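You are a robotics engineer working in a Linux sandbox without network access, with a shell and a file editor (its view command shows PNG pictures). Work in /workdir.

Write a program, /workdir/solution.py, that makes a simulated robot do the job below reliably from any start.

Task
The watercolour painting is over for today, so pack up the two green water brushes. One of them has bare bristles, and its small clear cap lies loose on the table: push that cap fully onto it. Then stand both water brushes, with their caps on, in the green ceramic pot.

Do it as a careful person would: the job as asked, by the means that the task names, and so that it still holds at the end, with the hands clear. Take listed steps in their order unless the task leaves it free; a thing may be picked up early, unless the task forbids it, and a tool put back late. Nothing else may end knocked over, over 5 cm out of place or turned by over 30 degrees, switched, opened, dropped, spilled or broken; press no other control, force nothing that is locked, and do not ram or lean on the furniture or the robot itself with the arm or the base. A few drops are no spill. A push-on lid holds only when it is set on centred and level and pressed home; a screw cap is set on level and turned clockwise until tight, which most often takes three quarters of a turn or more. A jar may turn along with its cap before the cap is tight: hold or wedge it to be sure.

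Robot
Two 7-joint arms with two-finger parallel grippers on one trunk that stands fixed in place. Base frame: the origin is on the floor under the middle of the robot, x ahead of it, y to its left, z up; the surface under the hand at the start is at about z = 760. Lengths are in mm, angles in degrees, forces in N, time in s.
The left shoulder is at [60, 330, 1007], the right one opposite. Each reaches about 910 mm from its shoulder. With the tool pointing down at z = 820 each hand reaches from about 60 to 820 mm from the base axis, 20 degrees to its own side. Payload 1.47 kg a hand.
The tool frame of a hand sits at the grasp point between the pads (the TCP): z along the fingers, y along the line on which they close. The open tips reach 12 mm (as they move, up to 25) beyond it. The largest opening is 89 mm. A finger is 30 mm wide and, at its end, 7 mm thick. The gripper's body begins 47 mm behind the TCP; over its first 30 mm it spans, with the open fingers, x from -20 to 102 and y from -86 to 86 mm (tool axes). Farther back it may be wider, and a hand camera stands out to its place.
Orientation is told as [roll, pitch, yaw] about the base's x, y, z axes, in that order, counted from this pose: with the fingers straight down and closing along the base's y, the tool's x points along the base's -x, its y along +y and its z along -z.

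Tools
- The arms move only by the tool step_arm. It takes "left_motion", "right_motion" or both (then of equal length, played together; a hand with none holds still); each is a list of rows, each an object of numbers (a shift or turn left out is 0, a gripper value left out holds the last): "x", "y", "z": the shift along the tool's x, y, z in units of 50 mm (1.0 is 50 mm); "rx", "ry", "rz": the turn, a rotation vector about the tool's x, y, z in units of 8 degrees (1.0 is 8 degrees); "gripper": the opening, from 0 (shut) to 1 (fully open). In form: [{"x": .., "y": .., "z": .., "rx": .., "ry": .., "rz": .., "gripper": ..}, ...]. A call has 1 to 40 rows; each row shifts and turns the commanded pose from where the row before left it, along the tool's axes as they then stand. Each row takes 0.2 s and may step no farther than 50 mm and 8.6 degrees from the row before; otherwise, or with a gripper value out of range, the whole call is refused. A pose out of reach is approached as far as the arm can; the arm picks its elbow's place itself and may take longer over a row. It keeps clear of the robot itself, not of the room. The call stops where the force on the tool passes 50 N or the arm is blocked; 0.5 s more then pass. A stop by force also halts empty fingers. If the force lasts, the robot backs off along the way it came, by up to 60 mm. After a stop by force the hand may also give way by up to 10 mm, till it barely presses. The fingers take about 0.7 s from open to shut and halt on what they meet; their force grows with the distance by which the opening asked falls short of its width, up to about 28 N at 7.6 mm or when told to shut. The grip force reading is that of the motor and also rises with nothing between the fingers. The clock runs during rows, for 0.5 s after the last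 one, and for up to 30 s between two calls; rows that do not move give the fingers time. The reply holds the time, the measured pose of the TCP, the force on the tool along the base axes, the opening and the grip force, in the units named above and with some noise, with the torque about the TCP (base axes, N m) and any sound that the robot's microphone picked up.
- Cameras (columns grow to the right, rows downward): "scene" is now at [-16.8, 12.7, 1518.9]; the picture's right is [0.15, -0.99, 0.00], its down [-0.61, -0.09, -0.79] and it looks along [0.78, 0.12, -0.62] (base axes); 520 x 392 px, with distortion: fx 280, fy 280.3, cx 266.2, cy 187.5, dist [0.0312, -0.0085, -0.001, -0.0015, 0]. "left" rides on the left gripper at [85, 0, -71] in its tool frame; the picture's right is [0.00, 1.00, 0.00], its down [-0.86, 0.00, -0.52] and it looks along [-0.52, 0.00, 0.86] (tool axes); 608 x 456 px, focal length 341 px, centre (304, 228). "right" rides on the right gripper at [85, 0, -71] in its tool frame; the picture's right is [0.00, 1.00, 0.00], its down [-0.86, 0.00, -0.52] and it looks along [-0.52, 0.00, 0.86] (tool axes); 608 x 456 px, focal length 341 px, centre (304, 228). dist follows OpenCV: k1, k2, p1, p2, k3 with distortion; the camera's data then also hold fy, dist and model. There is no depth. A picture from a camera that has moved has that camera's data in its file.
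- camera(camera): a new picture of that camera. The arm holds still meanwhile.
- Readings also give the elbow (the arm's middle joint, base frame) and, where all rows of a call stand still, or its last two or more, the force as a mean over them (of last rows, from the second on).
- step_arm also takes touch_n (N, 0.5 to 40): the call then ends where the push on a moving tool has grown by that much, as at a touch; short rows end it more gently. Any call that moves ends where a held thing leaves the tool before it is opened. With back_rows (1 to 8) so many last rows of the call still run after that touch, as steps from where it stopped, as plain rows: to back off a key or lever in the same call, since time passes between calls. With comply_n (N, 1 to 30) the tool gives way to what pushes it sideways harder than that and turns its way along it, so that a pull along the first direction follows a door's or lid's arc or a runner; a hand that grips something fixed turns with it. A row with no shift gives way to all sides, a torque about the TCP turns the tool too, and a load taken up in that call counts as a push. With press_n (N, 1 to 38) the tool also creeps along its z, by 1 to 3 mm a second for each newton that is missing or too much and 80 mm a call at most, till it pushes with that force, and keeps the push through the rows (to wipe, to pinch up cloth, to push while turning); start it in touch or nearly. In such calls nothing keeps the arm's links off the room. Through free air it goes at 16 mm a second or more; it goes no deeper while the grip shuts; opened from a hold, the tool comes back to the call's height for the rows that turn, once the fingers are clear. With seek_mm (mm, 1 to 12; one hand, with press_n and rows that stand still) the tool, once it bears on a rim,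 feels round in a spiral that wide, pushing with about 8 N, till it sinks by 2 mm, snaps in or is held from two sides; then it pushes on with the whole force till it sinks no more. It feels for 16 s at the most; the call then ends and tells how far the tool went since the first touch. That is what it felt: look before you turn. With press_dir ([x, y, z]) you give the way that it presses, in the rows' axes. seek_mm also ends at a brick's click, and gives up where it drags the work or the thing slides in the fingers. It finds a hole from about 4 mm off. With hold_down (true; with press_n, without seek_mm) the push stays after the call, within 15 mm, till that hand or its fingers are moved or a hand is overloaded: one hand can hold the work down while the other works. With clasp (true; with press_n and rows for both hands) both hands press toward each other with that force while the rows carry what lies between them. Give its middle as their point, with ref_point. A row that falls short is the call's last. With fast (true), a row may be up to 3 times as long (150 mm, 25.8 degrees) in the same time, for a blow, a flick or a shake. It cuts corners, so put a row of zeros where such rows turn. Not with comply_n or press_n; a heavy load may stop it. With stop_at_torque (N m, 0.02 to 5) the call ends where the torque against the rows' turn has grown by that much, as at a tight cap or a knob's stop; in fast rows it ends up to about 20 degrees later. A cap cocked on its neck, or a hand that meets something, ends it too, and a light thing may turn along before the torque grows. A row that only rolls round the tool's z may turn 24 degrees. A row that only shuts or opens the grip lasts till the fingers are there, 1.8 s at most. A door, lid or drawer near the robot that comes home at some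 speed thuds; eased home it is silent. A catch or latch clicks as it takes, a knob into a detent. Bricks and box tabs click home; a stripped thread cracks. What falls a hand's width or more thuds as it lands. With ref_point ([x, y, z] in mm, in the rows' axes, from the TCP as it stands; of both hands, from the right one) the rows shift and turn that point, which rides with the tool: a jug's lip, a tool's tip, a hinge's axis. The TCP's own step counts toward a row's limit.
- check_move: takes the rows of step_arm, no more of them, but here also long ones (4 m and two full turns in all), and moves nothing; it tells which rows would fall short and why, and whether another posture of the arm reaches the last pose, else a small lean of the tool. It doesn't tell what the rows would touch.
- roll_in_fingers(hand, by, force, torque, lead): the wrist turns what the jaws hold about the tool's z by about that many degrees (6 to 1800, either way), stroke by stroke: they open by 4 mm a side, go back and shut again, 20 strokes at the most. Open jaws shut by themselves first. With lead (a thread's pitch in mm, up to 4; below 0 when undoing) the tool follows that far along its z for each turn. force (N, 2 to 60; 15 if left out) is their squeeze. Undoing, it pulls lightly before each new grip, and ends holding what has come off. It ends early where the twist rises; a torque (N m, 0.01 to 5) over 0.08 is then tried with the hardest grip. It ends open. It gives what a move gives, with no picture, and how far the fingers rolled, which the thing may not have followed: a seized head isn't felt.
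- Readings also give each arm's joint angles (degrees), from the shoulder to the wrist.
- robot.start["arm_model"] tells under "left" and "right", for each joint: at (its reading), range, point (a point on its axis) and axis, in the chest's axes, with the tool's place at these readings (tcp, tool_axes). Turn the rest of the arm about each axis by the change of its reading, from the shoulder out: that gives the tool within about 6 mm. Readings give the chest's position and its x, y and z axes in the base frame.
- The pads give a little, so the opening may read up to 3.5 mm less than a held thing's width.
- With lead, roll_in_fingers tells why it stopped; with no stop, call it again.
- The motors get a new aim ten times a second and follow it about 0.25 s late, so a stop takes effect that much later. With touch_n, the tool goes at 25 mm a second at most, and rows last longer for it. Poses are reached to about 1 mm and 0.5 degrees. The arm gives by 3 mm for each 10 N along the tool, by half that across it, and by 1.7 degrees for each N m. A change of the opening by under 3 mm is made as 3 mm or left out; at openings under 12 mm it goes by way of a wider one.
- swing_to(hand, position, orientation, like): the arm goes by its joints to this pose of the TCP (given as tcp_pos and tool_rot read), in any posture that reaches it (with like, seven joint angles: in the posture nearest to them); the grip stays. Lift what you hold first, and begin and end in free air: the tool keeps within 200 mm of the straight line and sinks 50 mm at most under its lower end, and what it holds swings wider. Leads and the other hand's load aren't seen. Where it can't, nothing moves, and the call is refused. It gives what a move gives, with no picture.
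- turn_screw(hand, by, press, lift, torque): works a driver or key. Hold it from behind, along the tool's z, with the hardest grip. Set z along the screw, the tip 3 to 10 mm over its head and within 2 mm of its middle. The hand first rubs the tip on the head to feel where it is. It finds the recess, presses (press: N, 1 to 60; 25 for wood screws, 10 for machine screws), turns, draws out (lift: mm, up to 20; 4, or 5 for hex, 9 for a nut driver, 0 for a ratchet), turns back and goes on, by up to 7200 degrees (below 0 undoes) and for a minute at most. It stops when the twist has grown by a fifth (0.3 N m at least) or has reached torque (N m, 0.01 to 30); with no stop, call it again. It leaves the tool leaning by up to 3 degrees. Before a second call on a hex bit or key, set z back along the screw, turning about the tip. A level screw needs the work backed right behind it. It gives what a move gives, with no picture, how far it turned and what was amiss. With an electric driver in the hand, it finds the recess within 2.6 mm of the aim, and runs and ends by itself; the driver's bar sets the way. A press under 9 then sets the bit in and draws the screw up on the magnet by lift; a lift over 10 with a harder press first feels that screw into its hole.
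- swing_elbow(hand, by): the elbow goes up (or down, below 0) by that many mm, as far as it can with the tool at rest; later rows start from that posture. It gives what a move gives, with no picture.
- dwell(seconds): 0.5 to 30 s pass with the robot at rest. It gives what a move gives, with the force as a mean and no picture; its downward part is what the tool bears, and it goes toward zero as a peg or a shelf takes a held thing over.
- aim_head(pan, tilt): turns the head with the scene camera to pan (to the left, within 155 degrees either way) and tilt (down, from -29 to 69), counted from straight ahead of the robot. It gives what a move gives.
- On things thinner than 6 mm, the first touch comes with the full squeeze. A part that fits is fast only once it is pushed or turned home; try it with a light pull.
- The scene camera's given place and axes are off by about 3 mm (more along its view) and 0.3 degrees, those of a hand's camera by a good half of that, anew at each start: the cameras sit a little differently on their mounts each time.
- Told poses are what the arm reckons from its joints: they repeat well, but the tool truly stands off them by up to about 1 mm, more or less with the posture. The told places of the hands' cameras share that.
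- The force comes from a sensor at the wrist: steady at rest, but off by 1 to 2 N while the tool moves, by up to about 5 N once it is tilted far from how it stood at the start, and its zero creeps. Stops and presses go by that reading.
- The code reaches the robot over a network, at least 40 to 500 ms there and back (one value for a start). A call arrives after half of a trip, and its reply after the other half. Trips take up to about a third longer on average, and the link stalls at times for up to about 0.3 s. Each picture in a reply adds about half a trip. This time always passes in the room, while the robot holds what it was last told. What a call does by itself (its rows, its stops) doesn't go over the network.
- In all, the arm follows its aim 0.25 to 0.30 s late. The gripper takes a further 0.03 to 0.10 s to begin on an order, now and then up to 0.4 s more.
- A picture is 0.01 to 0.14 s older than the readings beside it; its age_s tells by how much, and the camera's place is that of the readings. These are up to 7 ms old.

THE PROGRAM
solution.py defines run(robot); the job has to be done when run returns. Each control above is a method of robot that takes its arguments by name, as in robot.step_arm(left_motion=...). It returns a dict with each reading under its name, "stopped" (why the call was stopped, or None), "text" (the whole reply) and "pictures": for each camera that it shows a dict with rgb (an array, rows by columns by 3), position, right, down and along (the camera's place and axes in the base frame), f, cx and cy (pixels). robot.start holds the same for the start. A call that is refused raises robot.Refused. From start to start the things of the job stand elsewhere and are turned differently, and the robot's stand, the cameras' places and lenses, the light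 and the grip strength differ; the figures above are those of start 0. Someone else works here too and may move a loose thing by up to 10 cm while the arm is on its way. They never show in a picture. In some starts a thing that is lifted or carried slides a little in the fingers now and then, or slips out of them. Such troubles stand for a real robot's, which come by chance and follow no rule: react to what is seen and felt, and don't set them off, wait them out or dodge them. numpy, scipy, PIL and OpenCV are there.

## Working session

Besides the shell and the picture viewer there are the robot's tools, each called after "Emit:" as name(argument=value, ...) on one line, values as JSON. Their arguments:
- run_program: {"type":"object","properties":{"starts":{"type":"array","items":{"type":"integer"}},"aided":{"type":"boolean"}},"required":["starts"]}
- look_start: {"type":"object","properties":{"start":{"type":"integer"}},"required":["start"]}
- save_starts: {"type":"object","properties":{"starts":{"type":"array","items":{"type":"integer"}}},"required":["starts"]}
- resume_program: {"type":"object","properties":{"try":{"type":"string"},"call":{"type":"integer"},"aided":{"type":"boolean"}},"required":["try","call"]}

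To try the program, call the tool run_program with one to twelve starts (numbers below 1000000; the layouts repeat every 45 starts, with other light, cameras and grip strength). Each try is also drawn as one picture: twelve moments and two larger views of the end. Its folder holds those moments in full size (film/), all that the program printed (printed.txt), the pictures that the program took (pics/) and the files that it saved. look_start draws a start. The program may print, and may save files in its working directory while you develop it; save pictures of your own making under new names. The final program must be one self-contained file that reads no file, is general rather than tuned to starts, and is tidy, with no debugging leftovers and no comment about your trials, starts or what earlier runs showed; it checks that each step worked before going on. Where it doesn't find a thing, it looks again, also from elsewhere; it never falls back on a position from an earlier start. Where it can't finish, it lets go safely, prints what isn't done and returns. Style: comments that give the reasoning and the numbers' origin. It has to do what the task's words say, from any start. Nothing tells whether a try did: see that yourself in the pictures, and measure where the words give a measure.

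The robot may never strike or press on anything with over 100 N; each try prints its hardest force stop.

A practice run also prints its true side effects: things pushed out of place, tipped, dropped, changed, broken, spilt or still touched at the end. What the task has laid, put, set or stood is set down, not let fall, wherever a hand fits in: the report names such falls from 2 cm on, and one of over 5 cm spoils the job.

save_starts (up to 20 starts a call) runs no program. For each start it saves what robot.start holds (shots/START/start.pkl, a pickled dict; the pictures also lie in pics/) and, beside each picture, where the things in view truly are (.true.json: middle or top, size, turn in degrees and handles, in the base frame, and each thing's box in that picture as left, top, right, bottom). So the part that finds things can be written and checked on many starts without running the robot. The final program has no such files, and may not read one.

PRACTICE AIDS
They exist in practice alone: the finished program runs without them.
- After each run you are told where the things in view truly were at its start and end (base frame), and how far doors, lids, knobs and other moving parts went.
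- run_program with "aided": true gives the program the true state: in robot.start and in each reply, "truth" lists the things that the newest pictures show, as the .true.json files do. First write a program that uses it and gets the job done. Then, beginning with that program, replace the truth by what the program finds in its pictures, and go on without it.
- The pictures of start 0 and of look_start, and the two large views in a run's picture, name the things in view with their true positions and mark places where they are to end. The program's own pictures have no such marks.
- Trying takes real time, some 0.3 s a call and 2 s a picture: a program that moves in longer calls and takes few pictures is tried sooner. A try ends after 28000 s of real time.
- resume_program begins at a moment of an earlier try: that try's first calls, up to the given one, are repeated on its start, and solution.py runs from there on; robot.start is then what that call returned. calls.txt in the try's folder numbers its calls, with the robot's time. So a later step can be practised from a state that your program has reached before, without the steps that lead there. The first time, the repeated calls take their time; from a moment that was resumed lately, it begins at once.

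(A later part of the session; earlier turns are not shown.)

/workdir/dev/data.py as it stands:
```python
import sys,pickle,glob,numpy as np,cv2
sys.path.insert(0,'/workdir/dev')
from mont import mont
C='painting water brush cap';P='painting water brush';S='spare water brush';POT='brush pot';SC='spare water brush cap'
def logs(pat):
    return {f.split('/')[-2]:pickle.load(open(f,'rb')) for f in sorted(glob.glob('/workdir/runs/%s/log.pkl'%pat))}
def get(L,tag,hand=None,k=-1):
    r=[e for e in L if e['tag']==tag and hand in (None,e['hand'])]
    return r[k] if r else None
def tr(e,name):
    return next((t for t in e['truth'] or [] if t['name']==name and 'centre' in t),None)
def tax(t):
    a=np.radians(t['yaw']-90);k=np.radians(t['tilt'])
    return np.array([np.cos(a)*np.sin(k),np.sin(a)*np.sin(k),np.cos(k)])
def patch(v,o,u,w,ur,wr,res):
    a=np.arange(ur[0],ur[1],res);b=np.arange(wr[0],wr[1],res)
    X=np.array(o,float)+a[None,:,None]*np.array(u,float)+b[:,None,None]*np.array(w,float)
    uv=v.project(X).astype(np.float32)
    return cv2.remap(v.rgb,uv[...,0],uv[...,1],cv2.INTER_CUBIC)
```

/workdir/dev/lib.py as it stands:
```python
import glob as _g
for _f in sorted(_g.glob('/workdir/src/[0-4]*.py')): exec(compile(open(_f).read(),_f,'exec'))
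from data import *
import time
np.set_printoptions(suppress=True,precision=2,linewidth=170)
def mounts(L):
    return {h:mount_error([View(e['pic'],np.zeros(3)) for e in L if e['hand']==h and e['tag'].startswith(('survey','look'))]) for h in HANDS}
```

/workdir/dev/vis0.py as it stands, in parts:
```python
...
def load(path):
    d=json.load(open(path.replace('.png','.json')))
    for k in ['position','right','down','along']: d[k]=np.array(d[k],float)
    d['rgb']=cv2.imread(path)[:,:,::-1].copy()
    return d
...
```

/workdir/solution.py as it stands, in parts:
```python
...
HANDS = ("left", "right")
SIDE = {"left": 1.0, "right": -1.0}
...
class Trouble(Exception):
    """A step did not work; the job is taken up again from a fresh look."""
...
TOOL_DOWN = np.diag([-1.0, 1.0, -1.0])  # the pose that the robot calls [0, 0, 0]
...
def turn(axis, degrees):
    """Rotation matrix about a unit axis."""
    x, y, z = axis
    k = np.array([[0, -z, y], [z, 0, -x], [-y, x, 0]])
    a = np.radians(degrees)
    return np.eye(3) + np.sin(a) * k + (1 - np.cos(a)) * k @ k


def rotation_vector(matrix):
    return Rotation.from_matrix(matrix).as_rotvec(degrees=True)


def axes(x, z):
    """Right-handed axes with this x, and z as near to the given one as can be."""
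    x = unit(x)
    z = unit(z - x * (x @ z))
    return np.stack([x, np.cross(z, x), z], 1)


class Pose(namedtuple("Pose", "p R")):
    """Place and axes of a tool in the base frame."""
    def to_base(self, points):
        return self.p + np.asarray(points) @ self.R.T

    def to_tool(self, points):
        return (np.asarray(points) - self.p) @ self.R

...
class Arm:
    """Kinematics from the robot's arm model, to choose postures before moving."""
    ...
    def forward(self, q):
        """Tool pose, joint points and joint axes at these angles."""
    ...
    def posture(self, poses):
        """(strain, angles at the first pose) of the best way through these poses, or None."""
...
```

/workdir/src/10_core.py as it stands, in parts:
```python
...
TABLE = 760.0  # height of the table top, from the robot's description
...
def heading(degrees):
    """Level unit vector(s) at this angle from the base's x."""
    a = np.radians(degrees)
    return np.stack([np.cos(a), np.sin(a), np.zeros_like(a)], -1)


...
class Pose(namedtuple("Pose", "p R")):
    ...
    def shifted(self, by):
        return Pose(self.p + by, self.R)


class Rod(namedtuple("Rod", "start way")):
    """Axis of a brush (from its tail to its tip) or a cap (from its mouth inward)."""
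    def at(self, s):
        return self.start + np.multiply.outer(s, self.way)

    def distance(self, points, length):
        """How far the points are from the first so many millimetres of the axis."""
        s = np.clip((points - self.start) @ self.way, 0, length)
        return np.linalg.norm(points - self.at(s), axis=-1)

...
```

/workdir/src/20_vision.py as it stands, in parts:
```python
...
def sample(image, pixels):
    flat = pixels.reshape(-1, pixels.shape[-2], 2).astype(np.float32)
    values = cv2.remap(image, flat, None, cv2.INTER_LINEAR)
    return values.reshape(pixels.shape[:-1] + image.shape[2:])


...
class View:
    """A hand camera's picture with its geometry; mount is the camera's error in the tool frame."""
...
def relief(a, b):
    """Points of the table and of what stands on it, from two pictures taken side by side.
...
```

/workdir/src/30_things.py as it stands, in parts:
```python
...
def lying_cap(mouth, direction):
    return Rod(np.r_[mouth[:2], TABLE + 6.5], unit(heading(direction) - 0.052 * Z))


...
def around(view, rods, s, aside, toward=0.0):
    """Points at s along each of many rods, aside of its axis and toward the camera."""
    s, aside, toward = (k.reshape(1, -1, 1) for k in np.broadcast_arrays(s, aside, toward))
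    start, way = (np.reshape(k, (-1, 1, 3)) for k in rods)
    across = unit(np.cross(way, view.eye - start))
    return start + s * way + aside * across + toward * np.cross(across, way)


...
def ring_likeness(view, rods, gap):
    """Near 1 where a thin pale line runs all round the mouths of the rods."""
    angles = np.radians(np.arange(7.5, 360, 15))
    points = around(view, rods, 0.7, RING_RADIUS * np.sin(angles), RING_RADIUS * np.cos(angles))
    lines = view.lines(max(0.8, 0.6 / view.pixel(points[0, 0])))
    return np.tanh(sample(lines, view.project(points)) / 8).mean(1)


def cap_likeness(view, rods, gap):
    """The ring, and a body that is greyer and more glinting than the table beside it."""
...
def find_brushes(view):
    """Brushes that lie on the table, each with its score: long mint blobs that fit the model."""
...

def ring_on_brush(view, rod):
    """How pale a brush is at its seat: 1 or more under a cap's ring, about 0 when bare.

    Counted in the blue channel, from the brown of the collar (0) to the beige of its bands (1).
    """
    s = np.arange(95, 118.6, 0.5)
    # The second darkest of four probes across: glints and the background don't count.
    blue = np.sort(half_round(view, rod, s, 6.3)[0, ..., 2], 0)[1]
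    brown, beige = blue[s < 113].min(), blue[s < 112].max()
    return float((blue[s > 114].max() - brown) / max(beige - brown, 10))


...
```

View /workdir/v.png

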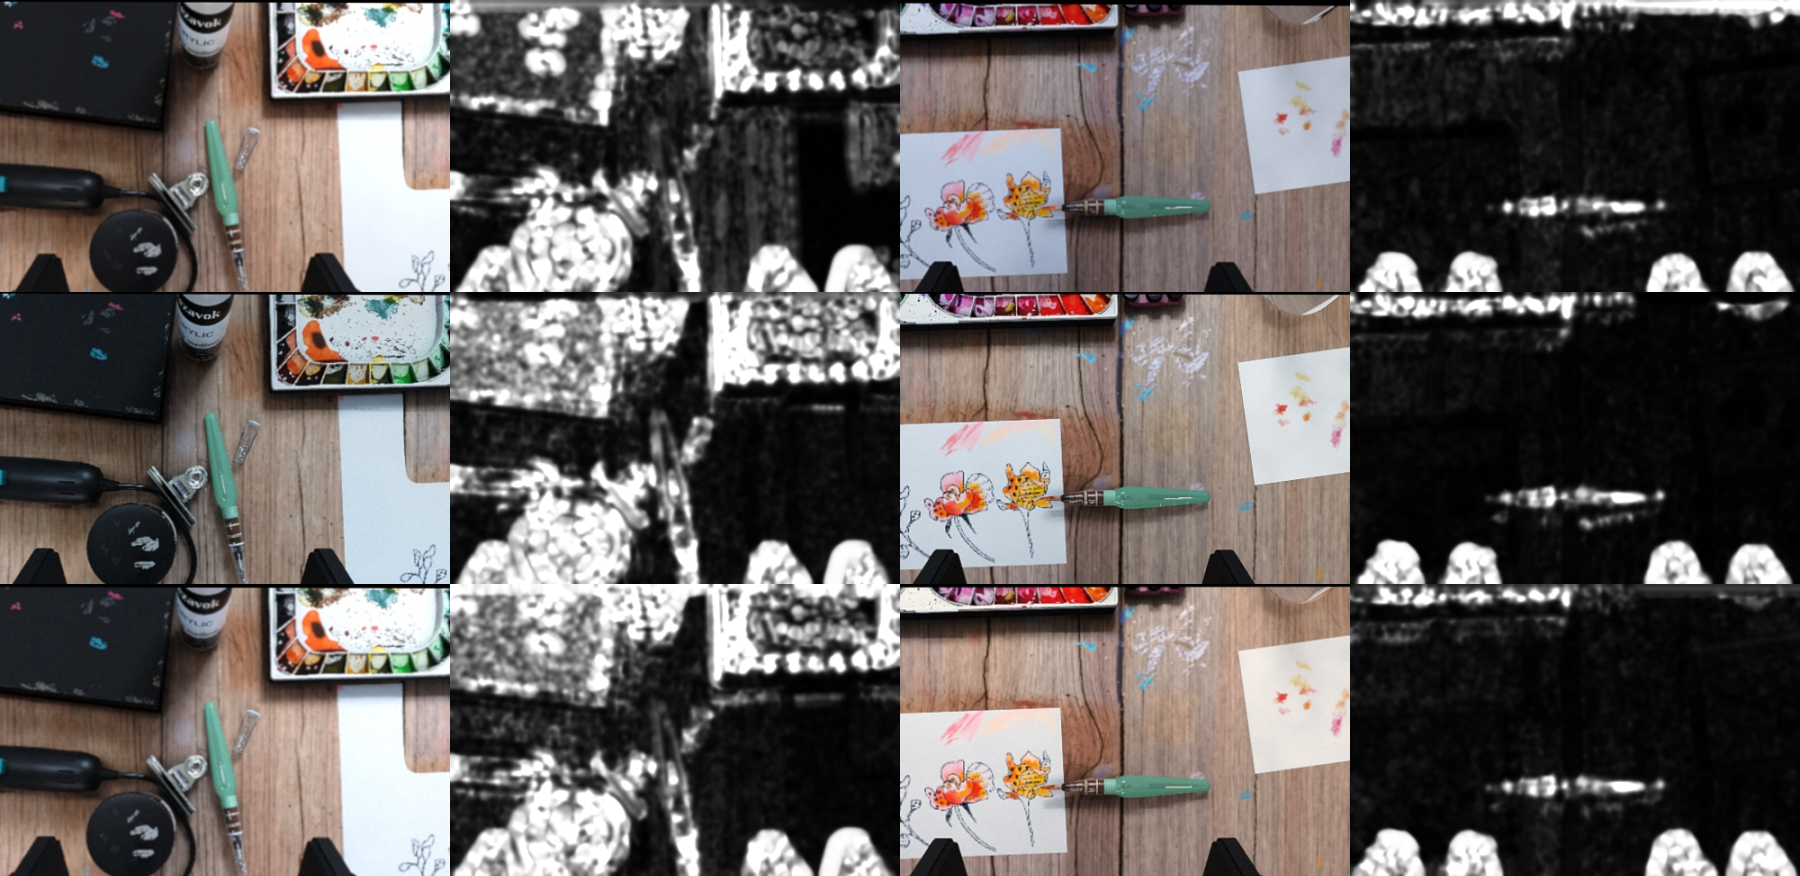

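```bash
cd /workdir && python3 - <<'E'
s=open('src/30_things.py').read()
s=s.replace("around(view, rods, 0.7, RING","around(view, rods, 0.0, RING")
s=s.replace('''def ring_on_brush(''','''def find_caps(pair, points, brushes):
    """Places where a loose cap may lie, each with its score.

    Clear plastic shows too little in one picture to be told from paint and drawings,
    so it must also stand a few millimetres proud, with bare table round it.
    """
    corner = points[:, :2].min(0) - 60
    column, row = ((points[:, :2] - corner) / 2).round().astype(int).T
    height = points[:, 2] - np.median(points[np.abs(points[:, 2] - TABLE) < 6, 2])
    proud, flat, seen = (np.zeros((row.max() + 30, column.max() + 30), np.float32) for _ in range(3))
    on_brush = np.any([rod.distance(points, 155) < 12 for rod in brushes] + [height > np.inf], 0)
    proud[row, column] = np.clip(height / 3 - 0.3, 0, 1) * (height < 15) * ~on_brush
    flat[row, column] = np.maximum(np.clip(2 - np.abs(height) / 2, 0, 1), on_brush)
    seen[row, column] = 1
    proud, flat = (cv2.blur(k, (3, 3)) / np.maximum(cv2.blur(seen, (3, 3)), 0.4) for k in (proud, flat))

    def stands_proud(rods):
        def mean(raster, s, aside):
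            across = np.cross(Z, rods.way)[:, None] * np.reshape(aside, (-1, 1))
            places = rods.start[:, None] + rods.way[:, None] * np.reshape(s, (-1, 1)) + across
            return sample(raster, (places[..., :2] - corner) / 2).mean(1)
        oval = heading(np.arange(0, 360, 20.0))
        return mean(proud, np.arange(0, 38, 4), 0) + mean(flat, 19 + 34 * oval[:, 0], 18 * oval[:, 1]) - 1

    def score(view, rods, gap):
        return np.mean([cap_likeness(v, rods, gap) for v in pair], 0)

    mouths = np.c_[np.argwhere(cv2.dilate(proud, np.ones((3, 3))) > 0.4)[:, ::-1] * 2 + corner]
    mouths = np.c_[mouths, np.full(len(mouths), TABLE + 6.5)]
    found = []
    for direction in range(0, 360, 12):
        rods = Rod(mouths, np.tile(lying_cap(Z, direction).way, (len(mouths), 1)))
        values = stands_proud(rods)
        rods = Rod(*(k[values > 0.15] for k in rods))
        if len(rods.start):
            values = values[values > 0.15] / 2 + score(None, rods, 1.0)
            found += [(Rod(rods.start[i], rods.way[i]), values[i]) for i in np.argsort(-values)[:40]]
    best = []
    for rod, value in sorted(found, key=lambda f: -f[1]):
        if all(np.linalg.norm(rod.at(19) - other.at(19)) > 20 for other, _ in best):
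            best.append((rod, value))
    return best[:4]


def ring_on_brush(''')
open('src/30_things.py','w').write(s)
E
cat > dev/t9.py <<'E'
from lib import *
for n,L in logs('012*').items():
    m=mounts(L); t=tr(get(L,'lookSa'),C); a=tax(t)
    for tag,h in [('survey','left'),('survey','right'),('lookS','left'),('lookP','right')]:
        pair=[View(get(L,tag+k,h)['pic'],m[h]) for k in 'ab']; t0=time.time()
        pts=relief(*pair); br=[r for v in pair for r,_ in find_brushes(v)]
        out=[f"{s2:.2f}{'*' if np.linalg.norm(rod.at(19)-t['centre'])<6 and rod.way@a>0.9 else ''}({rod.start[0]:.0f},{rod.start[1]:.0f})" for rod,s2 in find_caps(pair,pts,br)]
        print(n[4:],tag,h,len(pts),out,round(time.time()-t0,1))
E
cd dev && python3 t9.py
```

```text
start0 survey left 54202 ['0.61(699,528)', '0.61(633,530)', '0.58(637,532)', '0.56(641,-118)'] 1.2
start0 survey right 55275 ['0.78(640,-96)', '0.76(708,-172)', '0.72(716,-126)', '0.71(708,-172)'] 9.4
start0 lookS left 17362 ['0.95(854,105)', '0.87(850,101)', '0.84(746,191)', '0.77*(818,127)'] 2.3
start0 lookP right 18923 ['0.83(865,-219)', '0.67(865,-113)', '0.63(863,-111)', '0.61(863,-153)'] 0.7
start1 survey left 58302 ['1.01*(718,225)', '0.95(756,209)', '0.85(752,205)', '0.84(732,97)'] 3.6
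start1 survey right 57848 ['0.87(799,-181)', '0.84(763,-119)', '0.84(779,-145)', '0.71(759,33)'] 1.6
start1 lookS left 17859 ['0.95(754,206)', '0.80(750,204)', '0.71(684,232)', '0.71(660,286)'] 1.5
start1 lookP right 18535 ['0.82(764,-120)', '0.72(762,-14)', '0.64(762,-4)', '0.62(764,-58)'] 0.5
start2 survey left 56906 ['0.79*(816,225)', '0.72(636,65)', '0.71(774,267)', '0.69(678,279)'] 2.5
start2 survey right 55640 ['0.83(655,-367)', '0.68(765,-373)', '0.66(647,-521)', '0.58(675,-369)'] 2.1
start2 lookS left 15813 ['0.88(855,206)', '0.82(849,200)', '0.78(749,294)', '0.60(785,234)'] 1.7
start2 lookP right 18970 ['0.77(864,-121)', '0.67(862,-13)', '0.64(862,-13)', '0.58(862,-59)'] 0.9
start3 survey left 55317 ['0.94(755,207)', '0.85(825,209)', '0.85*(717,223)', '0.81(751,203)'] 2.3
start3 survey right 57290 ['0.85(778,-146)', '0.80(800,-182)', '0.75(666,-370)', '0.75(762,-120)'] 3.1
start3 lookS left 16945 ['0.93(754,206)', '0.88*(718,222)', '0.87(750,200)', '0.77(668,294)'] 2.0
start3 lookP right 19044 ['0.81(765,-121)', '0.66(761,-7)', '0.61(761,-5)', '0.61(763,-59)'] 0.8
start4 survey left 50761 ['0.97(592,-1)', '0.90*(768,221)', '0.85(638,-47)', '0.79(592,-25)'] 5.7
start4 survey right 56336 ['0.84(607,-367)', '0.80(829,-147)', '0.78(607,-367)', '0.77(719,-373)'] 6.1
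start4 lookS left 18181 ['0.82(802,202)', '0.76(718,294)', '0.76(804,206)', '0.67(710,294)'] 2.1
start4 lookP right 19058 ['0.77(815,-119)', '0.70(811,-17)', '0.67(813,-57)', '0.61(811,-5)'] 1.1
start6 survey left 58259 ['0.97*(769,173)', '0.90(807,155)', '0.79(711,227)', '0.74(731,221)'] 2.0
start6 survey right 54491 ['0.68(815,-64)', '0.58(821,-14)', '0.54(815,-170)', '0.52(809,50)'] 1.2
start6 lookS left 17208 ['0.86(806,156)', '0.79(802,150)', '0.78(702,238)', '0.65(834,156)'] 2.0
start6 lookP right 18561 ['0.69(810,-18)', '0.57(814,-168)', '0.55(812,-40)', '0.55(814,-104)'] 0.7
```

```bash
cd /workdir && cat > src/40_hands.py <<'E'


# -------------------------------------------------------------------- hands

PAD_HALF, PAD_THICK, PAD_TIP = 15.0, 7.0, 25.0  # half width; thickness; reach of nearly shut tips
WIDE_OPEN = 89.0


def hand_boxes(opening):
    """One half of a gripper as boxes (x, x, y, y, z, z) in the tool frame; the pad comes first."""
    w = opening / 2
    return np.array([(-PAD_HALF, PAD_HALF, w, w + PAD_THICK, -13, PAD_TIP),
                     (-8, 8, w, w + 13, -17, 18),  # the pad's backing
                     (-8, 8, w, w + 38, -32, -13), (-8, 8, 0, 66 + w / 2, -60, -30),  # links
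                     (-20, 30, 0, 52, -160, -47), (-55, -20, 0, 15, -120, -80),  # body
                     (30, 80, 0, 10, -125, -85), (76, 104, 0, 15, -97, -63),  # camera on its stalk
                     (-45, 45, 0, 45, -330, -120)]).reshape(-1, 3, 2)  # wrist


def box_corners(boxes):
    corners = np.array([corner for box in boxes for corner in itertools.product(*box)])
    return np.vstack([corners, corners * [1, -1, 1]])


def clearance(pose, opening, points, limit=60.0):
    """Least distance from the gripper to the points, up to the limit."""
    local = pose.to_tool(points)
    local[:, 1] = np.abs(local[:, 1])
    local = local[np.all((local > np.array([-55, 0, -330]) - limit) & (local < np.array([104, 90, 25]) + limit), 1)]
    low, high = np.moveaxis(hand_boxes(opening), -1, 0)
    gaps = np.maximum(np.maximum(low - local[:, None], local[:, None] - high), 0)
    return float(np.sqrt((gaps ** 2).sum(-1).min(initial=limit ** 2)))


def lowest(pose, opening):
    return float(pose.to_base(box_corners(hand_boxes(opening)))[:, 2].min())


def between(a, b, step=45.0):
    """Poses on the straight way from a to b, within the limits of a row (50 mm, 8.6 degrees)."""
    twist = rotation_vector(a.R.T @ b.R)
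    count = max(1, int(np.ceil(max(np.linalg.norm(b.p - a.p) / step, np.linalg.norm(twist) / 8))))
    return [Pose(a.p + k * (b.p - a.p), a.R @ Rotation.from_rotvec(k * twist, degrees=True).as_matrix())
            for k in np.arange(1, count + 1) / count]


def through(poses, step=45.0):
    return [pose for a, b in zip(poses, poses[1:]) for pose in between(a, b, step)]


def rows_along(poses):
    """The rows of step_arm that lead from the first of the poses through the others."""
    return [dict(zip(("x", "y", "z", "rx", "ry", "rz"),
                     map(float, np.r_[a.to_tool(b.p) / 50, rotation_vector(a.R.T @ b.R) / 8])))
            for a, b in zip(poses, poses[1:])]


def viewpoint(point, direction, slant, distance):
    """Tool pose whose camera sees the point from that direction, slant degrees off the vertical.

    The line of sight lies 18 degrees off the tool's z, which puts the point
    in the middle of the part of the picture that the fingers leave free.
    """
    side = heading(direction)
    R = turn(np.cross(side, Z), 18 - slant) @ axes(side, -Z)
    return Pose(point - R @ (EYE + distance * turn(Y, -18) @ Z), R)


class Rig:
    """The robot with its latest readings."""

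    def __init__(self, robot):
        self.robot = robot
        self.state = dict(robot.start)
        self.arms = {hand: Arm(robot.start, hand) for hand in HANDS}
        self.mounts = {hand: np.zeros(3) for hand in HANDS}

    def call(self, tool, **arguments):
        try:
            reply = getattr(self.robot, tool)(**arguments)
        except self.robot.Refused as refusal:
            raise Trouble(f"{tool} was refused: {refusal}") from None
        self.state.update(reply)
        return reply

    def read(self, hand, name):
        return np.array(self.state[f"{hand}_{name}"], float)

    def pose(self, hand):
        R = Rotation.from_euler("xyz", self.read(hand, "tool_rot"), degrees=True).as_matrix()
        return Pose(self.read(hand, "tcp_pos"), R @ TOOL_DOWN)

    def width(self, hand):
        return float(self.read(hand, "gripper_width"))

    def look(self, hand):
        return View(self.call("camera", camera=hand)["pictures"][hand], self.mounts[hand])

    def grip(self, hand, opening):
        self.call("step_arm", **{hand + "_motion": [{"gripper": opening / WIDE_OPEN}]})
        return self.width(hand)

    def move(self, hand, *goals, step=45.0, **options):
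        """Straight through the goals; tells why it was stopped, if it was."""
        now = self.pose(hand)
        # A last row that stands still lets the arm settle before it is read.
        rows = rows_along([now] + through([now, *goals], step)) + [{}]
        for first in range(0, len(rows), 40):
            stopped = self.call("step_arm", **{hand + "_motion": rows[first:first + 40]}, **options)["stopped"]
            if stopped:
                return stopped
        return None

    def is_at(self, hand, goal, within):
        """Within so many millimetres, and as many degrees."""
        now = self.pose(hand)
        return max(np.linalg.norm(now.p - goal.p), np.linalg.norm(rotation_vector(now.R.T @ goal.R))) < within

    def settle(self, hand, *goals, within=0.8):
        """Go through the goals, and make good what the arm falls short of the last."""
        for way in (goals, goals[-1:], goals[-1:]):
            stopped = self.move(hand, *way)
            if stopped:
                raise Trouble(f"the {hand} arm was stopped: {stopped}")
            if self.is_at(hand, goals[-1], within):
                return
        if not self.is_at(hand, goals[-1], 3 * within):
            raise Trouble(f"the {hand} arm did not get where it should")

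    def swing(self, hand, goal, joints):
        angles = Rotation.from_matrix(goal.R @ TOOL_DOWN).as_euler("xyz", degrees=True)
        self.call("swing_to", hand=hand, position=goal.p.tolist(), orientation=angles.tolist(), like=joints.tolist())
E
cat > dev/probe1.py <<'E'
def run(robot):
    g=Rig(robot); h='left'
    for goal in [viewpoint(np.array([600,250,760.]),0,0,400), viewpoint(np.array([1100,250,760.]),0,0,400)]:
        now=g.pose(h); q=g.arms[h].posture([viewpoint(np.array([600,250,760.]),0,0,400)])[1]
        mid=Pose((now.p+goal.p)/2,g.arms[h].forward((g.read(h,'joint angles')+q)/2)[0].R)
        r=robot.check_move(left_motion=rows_along([now,mid,goal])); print({k:v for k,v in r.items() if k!='pictures'})
    for h in HANDS:
        for x in (370,580,790):
            goal=viewpoint(np.array([x,250*SIDE[h],760.]),0,0,400)
            now=g.pose(h); q=g.arms[h].posture([goal])[1]
            mid=Pose((now.p+goal.p)/2,g.arms[h].forward((g.read(h,'joint angles')+q)/2)[0].R)
            print(g.move(h,mid,goal),g.is_at(h,goal,1),q.round(),g.read(h,'joint angles').round(),g.state['time'])
    print(g.state['text'])
E
cat src/[0-4]*.py dev/probe1.py > solution.py
```

```text
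(no output)
```

Emit:
run_program(starts=[0], aided=true)

```text
start 0: the program ran to its end; ended at 20 s after 8 calls; force stops 0; side effects: none; picture: runs/013_start0/film.png
truly, at the start (base frame, mm): painting water brush middle [702.0, -232.0, 768.0], turned -179.0 degrees; spare water brush middle [755.0, 147.0, 768.0], turned -79.0 degrees; brush pot middle [544.0, 60.0, 810.0], turned 80.0 degrees; black gesso jar lid middle [719.0, 220.0, 814.0], turned 5.0 degrees; black ink pad lid middle [710.0, -770.0, 774.0], turned -94.0 degrees; black ink pad middle [710.0, -770.0, 767.0], turned -94.0 degrees; spare water brush cap middle [696.0, 135.0, 771.0], turned -79.0 degrees; white art board middle [710.0, -550.0, 761.0], turned -3.0 degrees; black gesso jar middle [719.0, 220.0, 789.0], turned 5.0 degrees; upper clip handle middle [762.0, 185.0, 770.0], turned to -0.0 degrees (shut 0.0, open 24.0); heat tool switch middle [769.0, 325.0, 804.0], slid to 0.0 (shut 0.0, open 8.0); wide letter clip middle [765.0, 181.0, 764.0], turned -142.0 degrees
truly, at the end (base frame, mm): painting water brush middle [702.0, -232.0, 768.0], turned -179.0 degrees; brush pot top [544.0, 60.0, 767.0], turned 80.0 degrees; spare water brush middle [755.0, 147.0, 768.0], turned -79.0 degrees; black gesso jar lid middle [719.0, 220.0, 814.0], turned 5.0 degrees; matte medium cap middle [894.0, 168.0, 863.0], turned -38.0 degrees; heat tool switch middle [769.0, 325.0, 804.0], slid to 0.0 (shut 0.0, open 8.0); black gesso jar middle [719.0, 220.0, 789.0], turned 5.0 degrees; upper clip handle middle [762.0, 185.0, 770.0], turned to -0.0 degrees (shut 0.0, open 24.0); heat tool middle [772.0, 361.0, 782.0], turned 86.0 degrees; wide letter clip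 middle [765.0, 181.0, 764.0], turned -142.0 degrees; matte medium bottle middle [894.0, 168.0, 814.0], turned -38.0 degrees; spare water brush cap middle [696.0, 135.0, 771.0], turned -79.0 degrees; painting water brush cap middle [800.0, 130.0, 765.0], turned -112.0 degrees; black disc magnet middle [878.0, -257.0, 770.0], turned -84.0 degrees; black disc magnet middle [879.0, -237.0, 770.0], turned -98.0 degrees; black disc magnet middle [880.0, -275.0, 770.0], turned -87.0 degrees
truly, parts that move: upper clip handle turns from 0 (shut) to 24 (open) degrees: -0 at the start, -0 to -0 on the way, -0 at the end; heat tool switch slides from 0 (shut) to 8 (open) mm: 0 at the start, 0 to 0 on the way, 0 at the end; journal cover turns from 0 (shut) to 189 (open) degrees: -0 at the start, -0 to -0 on the way, -0 at the end
e': 'black ink pad lid', 'centre': [710.0, -770.0, 774.0], 'size': [80.0, 105.0, 10.0], 'yaw': -94.0, 'tilt': 0, 'foot_top_z': [769.0, 779.0]}, {'name': 'black ink pad', 'centre': [710.0, -770.0, 767.0], 'size': [80.0, 105.0, 14.0], 'yaw': -94.0, 'tilt': 0, 'foot_top_z': [760.0, 774.0]}, {'name': 'spare water brush cap', 'centre': [696.0, 135.0, 771.0], 'size': [13.0, 13.0, 38.0], 'yaw': -79.0, 'tilt': 87, 'foot_top_z': [764.0, 779.0]}, {'name': 'white art board', 'centre': [710.0, -550.0, 761.0], 'size': [120.0, 170.0, 3.0], 'yaw': -3.0, 'tilt': 0, 'foot_top_z': [760.0, 763.0]}, {'name': 'black gesso jar', 'centre': [719.0, 220.0, 789.0], 'size': [60.0, 60.0, 58.0], 'yaw': 5.0, 'tilt': 0, 'foot_top_z': [760.0, 818.0]}, {'name': 'upper clip handle', 'centre': [762.0, 185.0, 770.0], 'moves': 'turns', 'axis': [0.78, 0.62, 0.0], 'pivot': [761.0, 185.0, 766.0], 'now': -0.0, 'shut_open': [0.0, 24.0]}, {'name': 'heat tool switch', 'centre': [769.0, 325.0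, 804.0], 'moves': 'slides', 'axis': [0.07, 1.0, 0.0], 'now': 0.0, 'shut_open': [0.0, 8.0]}, {'name': 'wide letter clip', 'centre': [765.0, 181.0, 764.0], 'size': [61.0, 40.0, 10.0], 'yaw': -142.0, 'tilt': 3, 'foot_top_z': [758.0, 770.0]}]}
None True [ 19. -59.   3. 149.  -4.  73.  22.] [ -6. -63.  17. 148.  14.  75.   3.] 5.9
None True [  6. -16.   4. 123.  -3.  56.  12.] [-16. -18.  23. 123.   6.  56.   5.] 8.0
None True [ 7. 26.  1. 71. -3. 65.  9.] [ -8.  28.  22.  71. -15.  66.  14.] 10.1
None True [ 19. -59.   3. 149.  -4.  73.  22.] [ 22. -59.   1. 149.  -6.  73.  23.] 15.7
None False [  6. -16.   4. 123.  -3.  56.  12.] [ 18. -16.  -6. 122.  -6.  56.  15.] 17.8
None False [ 7. 27.  1. 71. -3. 65.  9.] [13. 26. -8. 71.  1. 65.  6.] 20.0
time: 20.0
left_tcp_pos: [730.8, 250.0, 1067.7]
left_tool_rot: [0.0, 18.1, -179.9]
left_wrist_force: [-0.2, 0.3, 0.1]
left_moment: [-0.05, -0.03, -0.01]
left_gripper_width: 88.7
left_grasp_force: 0.0
left_joint angles: [-7.6, 27.9, 21.9, 70.6, -14.6, 65.8, 14.4]
left_elbow: [241.0, 335.0, 1243.1]
right_tcp_pos: [729.7, -250.8, 1068.1]
right_tool_rot: [0.1, 18.1, 179.7]
right_wrist_force: [-0.4, 0.1, 0.4]
right_moment: [-0.03, -0.02, -0.03]
right_gripper_width: 88.7
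right_grasp_force: 0.1
right_joint angles: [13.1, 26.4, -7.8, 71.1, 1.3, 64.7, 6.5]
right_elbow: [234.1, -296.9, 1245.9]
right joints allow a turn about the tool's z of: [180.0, -190.0]
chest position: [-0.0, 0.1, 1007.1]
chest axes: [[1.0, 0.0, 0.0], [0.0, 1.0, 0.0], [0.0, 0.0, 1.0]]
head pan, tilt: [8.5, 38.2]
```

```bash
cd /workdir && head -2 runs/013_start0/printed.txt | sed "s/'truth'.*//" | cut -c1-900
```

```text
{'stopped': None, 'text': 'every row is in reach', 'every row is in reach': '', 
{'stopped': None, 'text': 'left hand would fall short: row 2 (row 2: the arm is stretched; short by 283.0 mm and 81.0 degrees; no clear posture reaches the last pose from here)', 'left hand would fall short': 'row 2 (row 2: the arm is stretched; short by 283.0 mm and 81.0 degrees; no clear posture reaches the last pose from here)', 
```

```bash
cd /workdir/dev && cat > t11.py <<'E'
from lib import *
d=pickle.load(open('/workdir/shots/0/start.pkl','rb')); arm=Arm(d,'left')
def pose_for(held,goal,z):
    R=axes(goal.way,z)@axes(held.way,Z).T
    return Pose(goal.start-R@held.start,R)
held=Rod(np.array([130,0,18.]),-X)
for pot in [(280,0),(300,250),(450,-218),(640,-100),(500,100),(400,470),(600,450)]:
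  for lam,psi in [(20,0),(20,45),(20,-45)]:
    o=''
    for az in range(-180,180,30):
        phi=az-psi; way=np.cos(np.radians(lam))*Z+np.sin(np.radians(lam))*heading(phi)
        g=pose_for(held,Rod(np.array([*pot,POT_FLOOR]),way),heading(az)); r=arm.posture([g.shifted(105*Z),g,g.shifted(-45*g.R[:,2])])
        o+='   -  ' if r is None else f' {r[0]:4.1f} '
        if r and az==-90: q=r[1]
    print(pot,lam,psi,o,q.round() if psi==0 else '')
E
python3 t11.py
```

```text
(280, 0) 20 0   0.2   0.4   0.8   1.8    -    3.4   1.1   0.7   0.5   0.2   0.1   0.1  [ 21. -32.  18. 160. 104.  56.  56.]
(280, 0) 20 45   0.2   0.4   0.8   4.5    -    3.2   1.3   0.7   0.5   0.4    -    0.1  
(280, 0) 20 -45   0.2   0.4   0.7   1.4    -    5.4   1.4   0.8   0.5   0.2   1.0   0.4  
(300, 250) 20 0   0.0   0.1   0.2   0.4   8.2    -     -    8.0   0.5   0.2   0.1   0.0  [-23. -31.  -5. 159.  55.  96.  45.]
(300, 250) 20 45   0.0   0.1   0.2   0.4  10.1    -    6.9   0.7   0.5   0.2   0.1   0.0  
(300, 250) 20 -45   0.0   0.1   0.2   0.4   8.2    -     -    5.9   0.5   0.2   0.1   0.0  
(450, -218) 20 0    -     -    0.7   1.6   4.4   2.2   1.2   0.9    -     -     -     -   [ 31.  23.  20. 103.  97.  34.  57.]
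(450, -218) 20 45    -    0.7   0.9   2.0    -    2.0   1.2    -     -     -     -     -   
(450, -218) 20 -45    -     -    0.7   1.4   2.7   2.7   1.4   0.9    -     -     -     -   
(640, -100) 20 0    -     -     -    0.8   2.2   2.1   1.4   0.7    -     -     -     -   [ 9. 40. 24. 81. 69. 50. 71.]
(640, -100) 20 45    -     -    0.6   1.2   2.7   1.8   1.3   1.1    -     -     -     -   
(640, -100) 20 -45    -     -     -    0.8   1.9    -    1.8   0.9    -     -     -     -   
(500, 100) 20 0    -    0.3   0.4   0.9   1.8   5.4   2.0   1.0   0.5   0.3    -     -   [  4.   4.   3. 127.  78.  72.  52.]
(500, 100) 20 45    -    0.3   0.5   1.0   2.2    -    1.8   0.9   0.5    -     -     -   
(500, 100) 20 -45    -     -    0.5   0.8   1.6   3.3   2.5   1.2   0.6   0.3    -     -   
(400, 470) 20 0   0.0   0.0   0.1   0.2   0.5   1.0   4.3    -    1.4   0.7   0.3   0.1  [-42.  13.  -6. 113.  43. 112.  35.]
(400, 470) 20 45   0.1   0.1   0.1   0.3   0.5   1.1    -    6.6   1.2   0.6   0.3   0.2  
(400, 470) 20 -45   0.1   0.1   0.1   0.3   0.5   0.9   4.0    -    4.9   0.7   0.3   0.1  
(600, 450) 20 0    -     -     -    0.4   0.7   1.4   3.0   2.7   1.2   0.6   0.4    -   [-41.  40.  12.  76.  51. 105.  56.]
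(600, 450) 20 45    -     -     -    0.4   0.8   1.7    -    2.3   1.1   0.6    -     -   
(600, 450) 20 -45    -     -     -    1.3   0.6   1.3   2.5   3.2   1.5   0.7   0.4    -   
```

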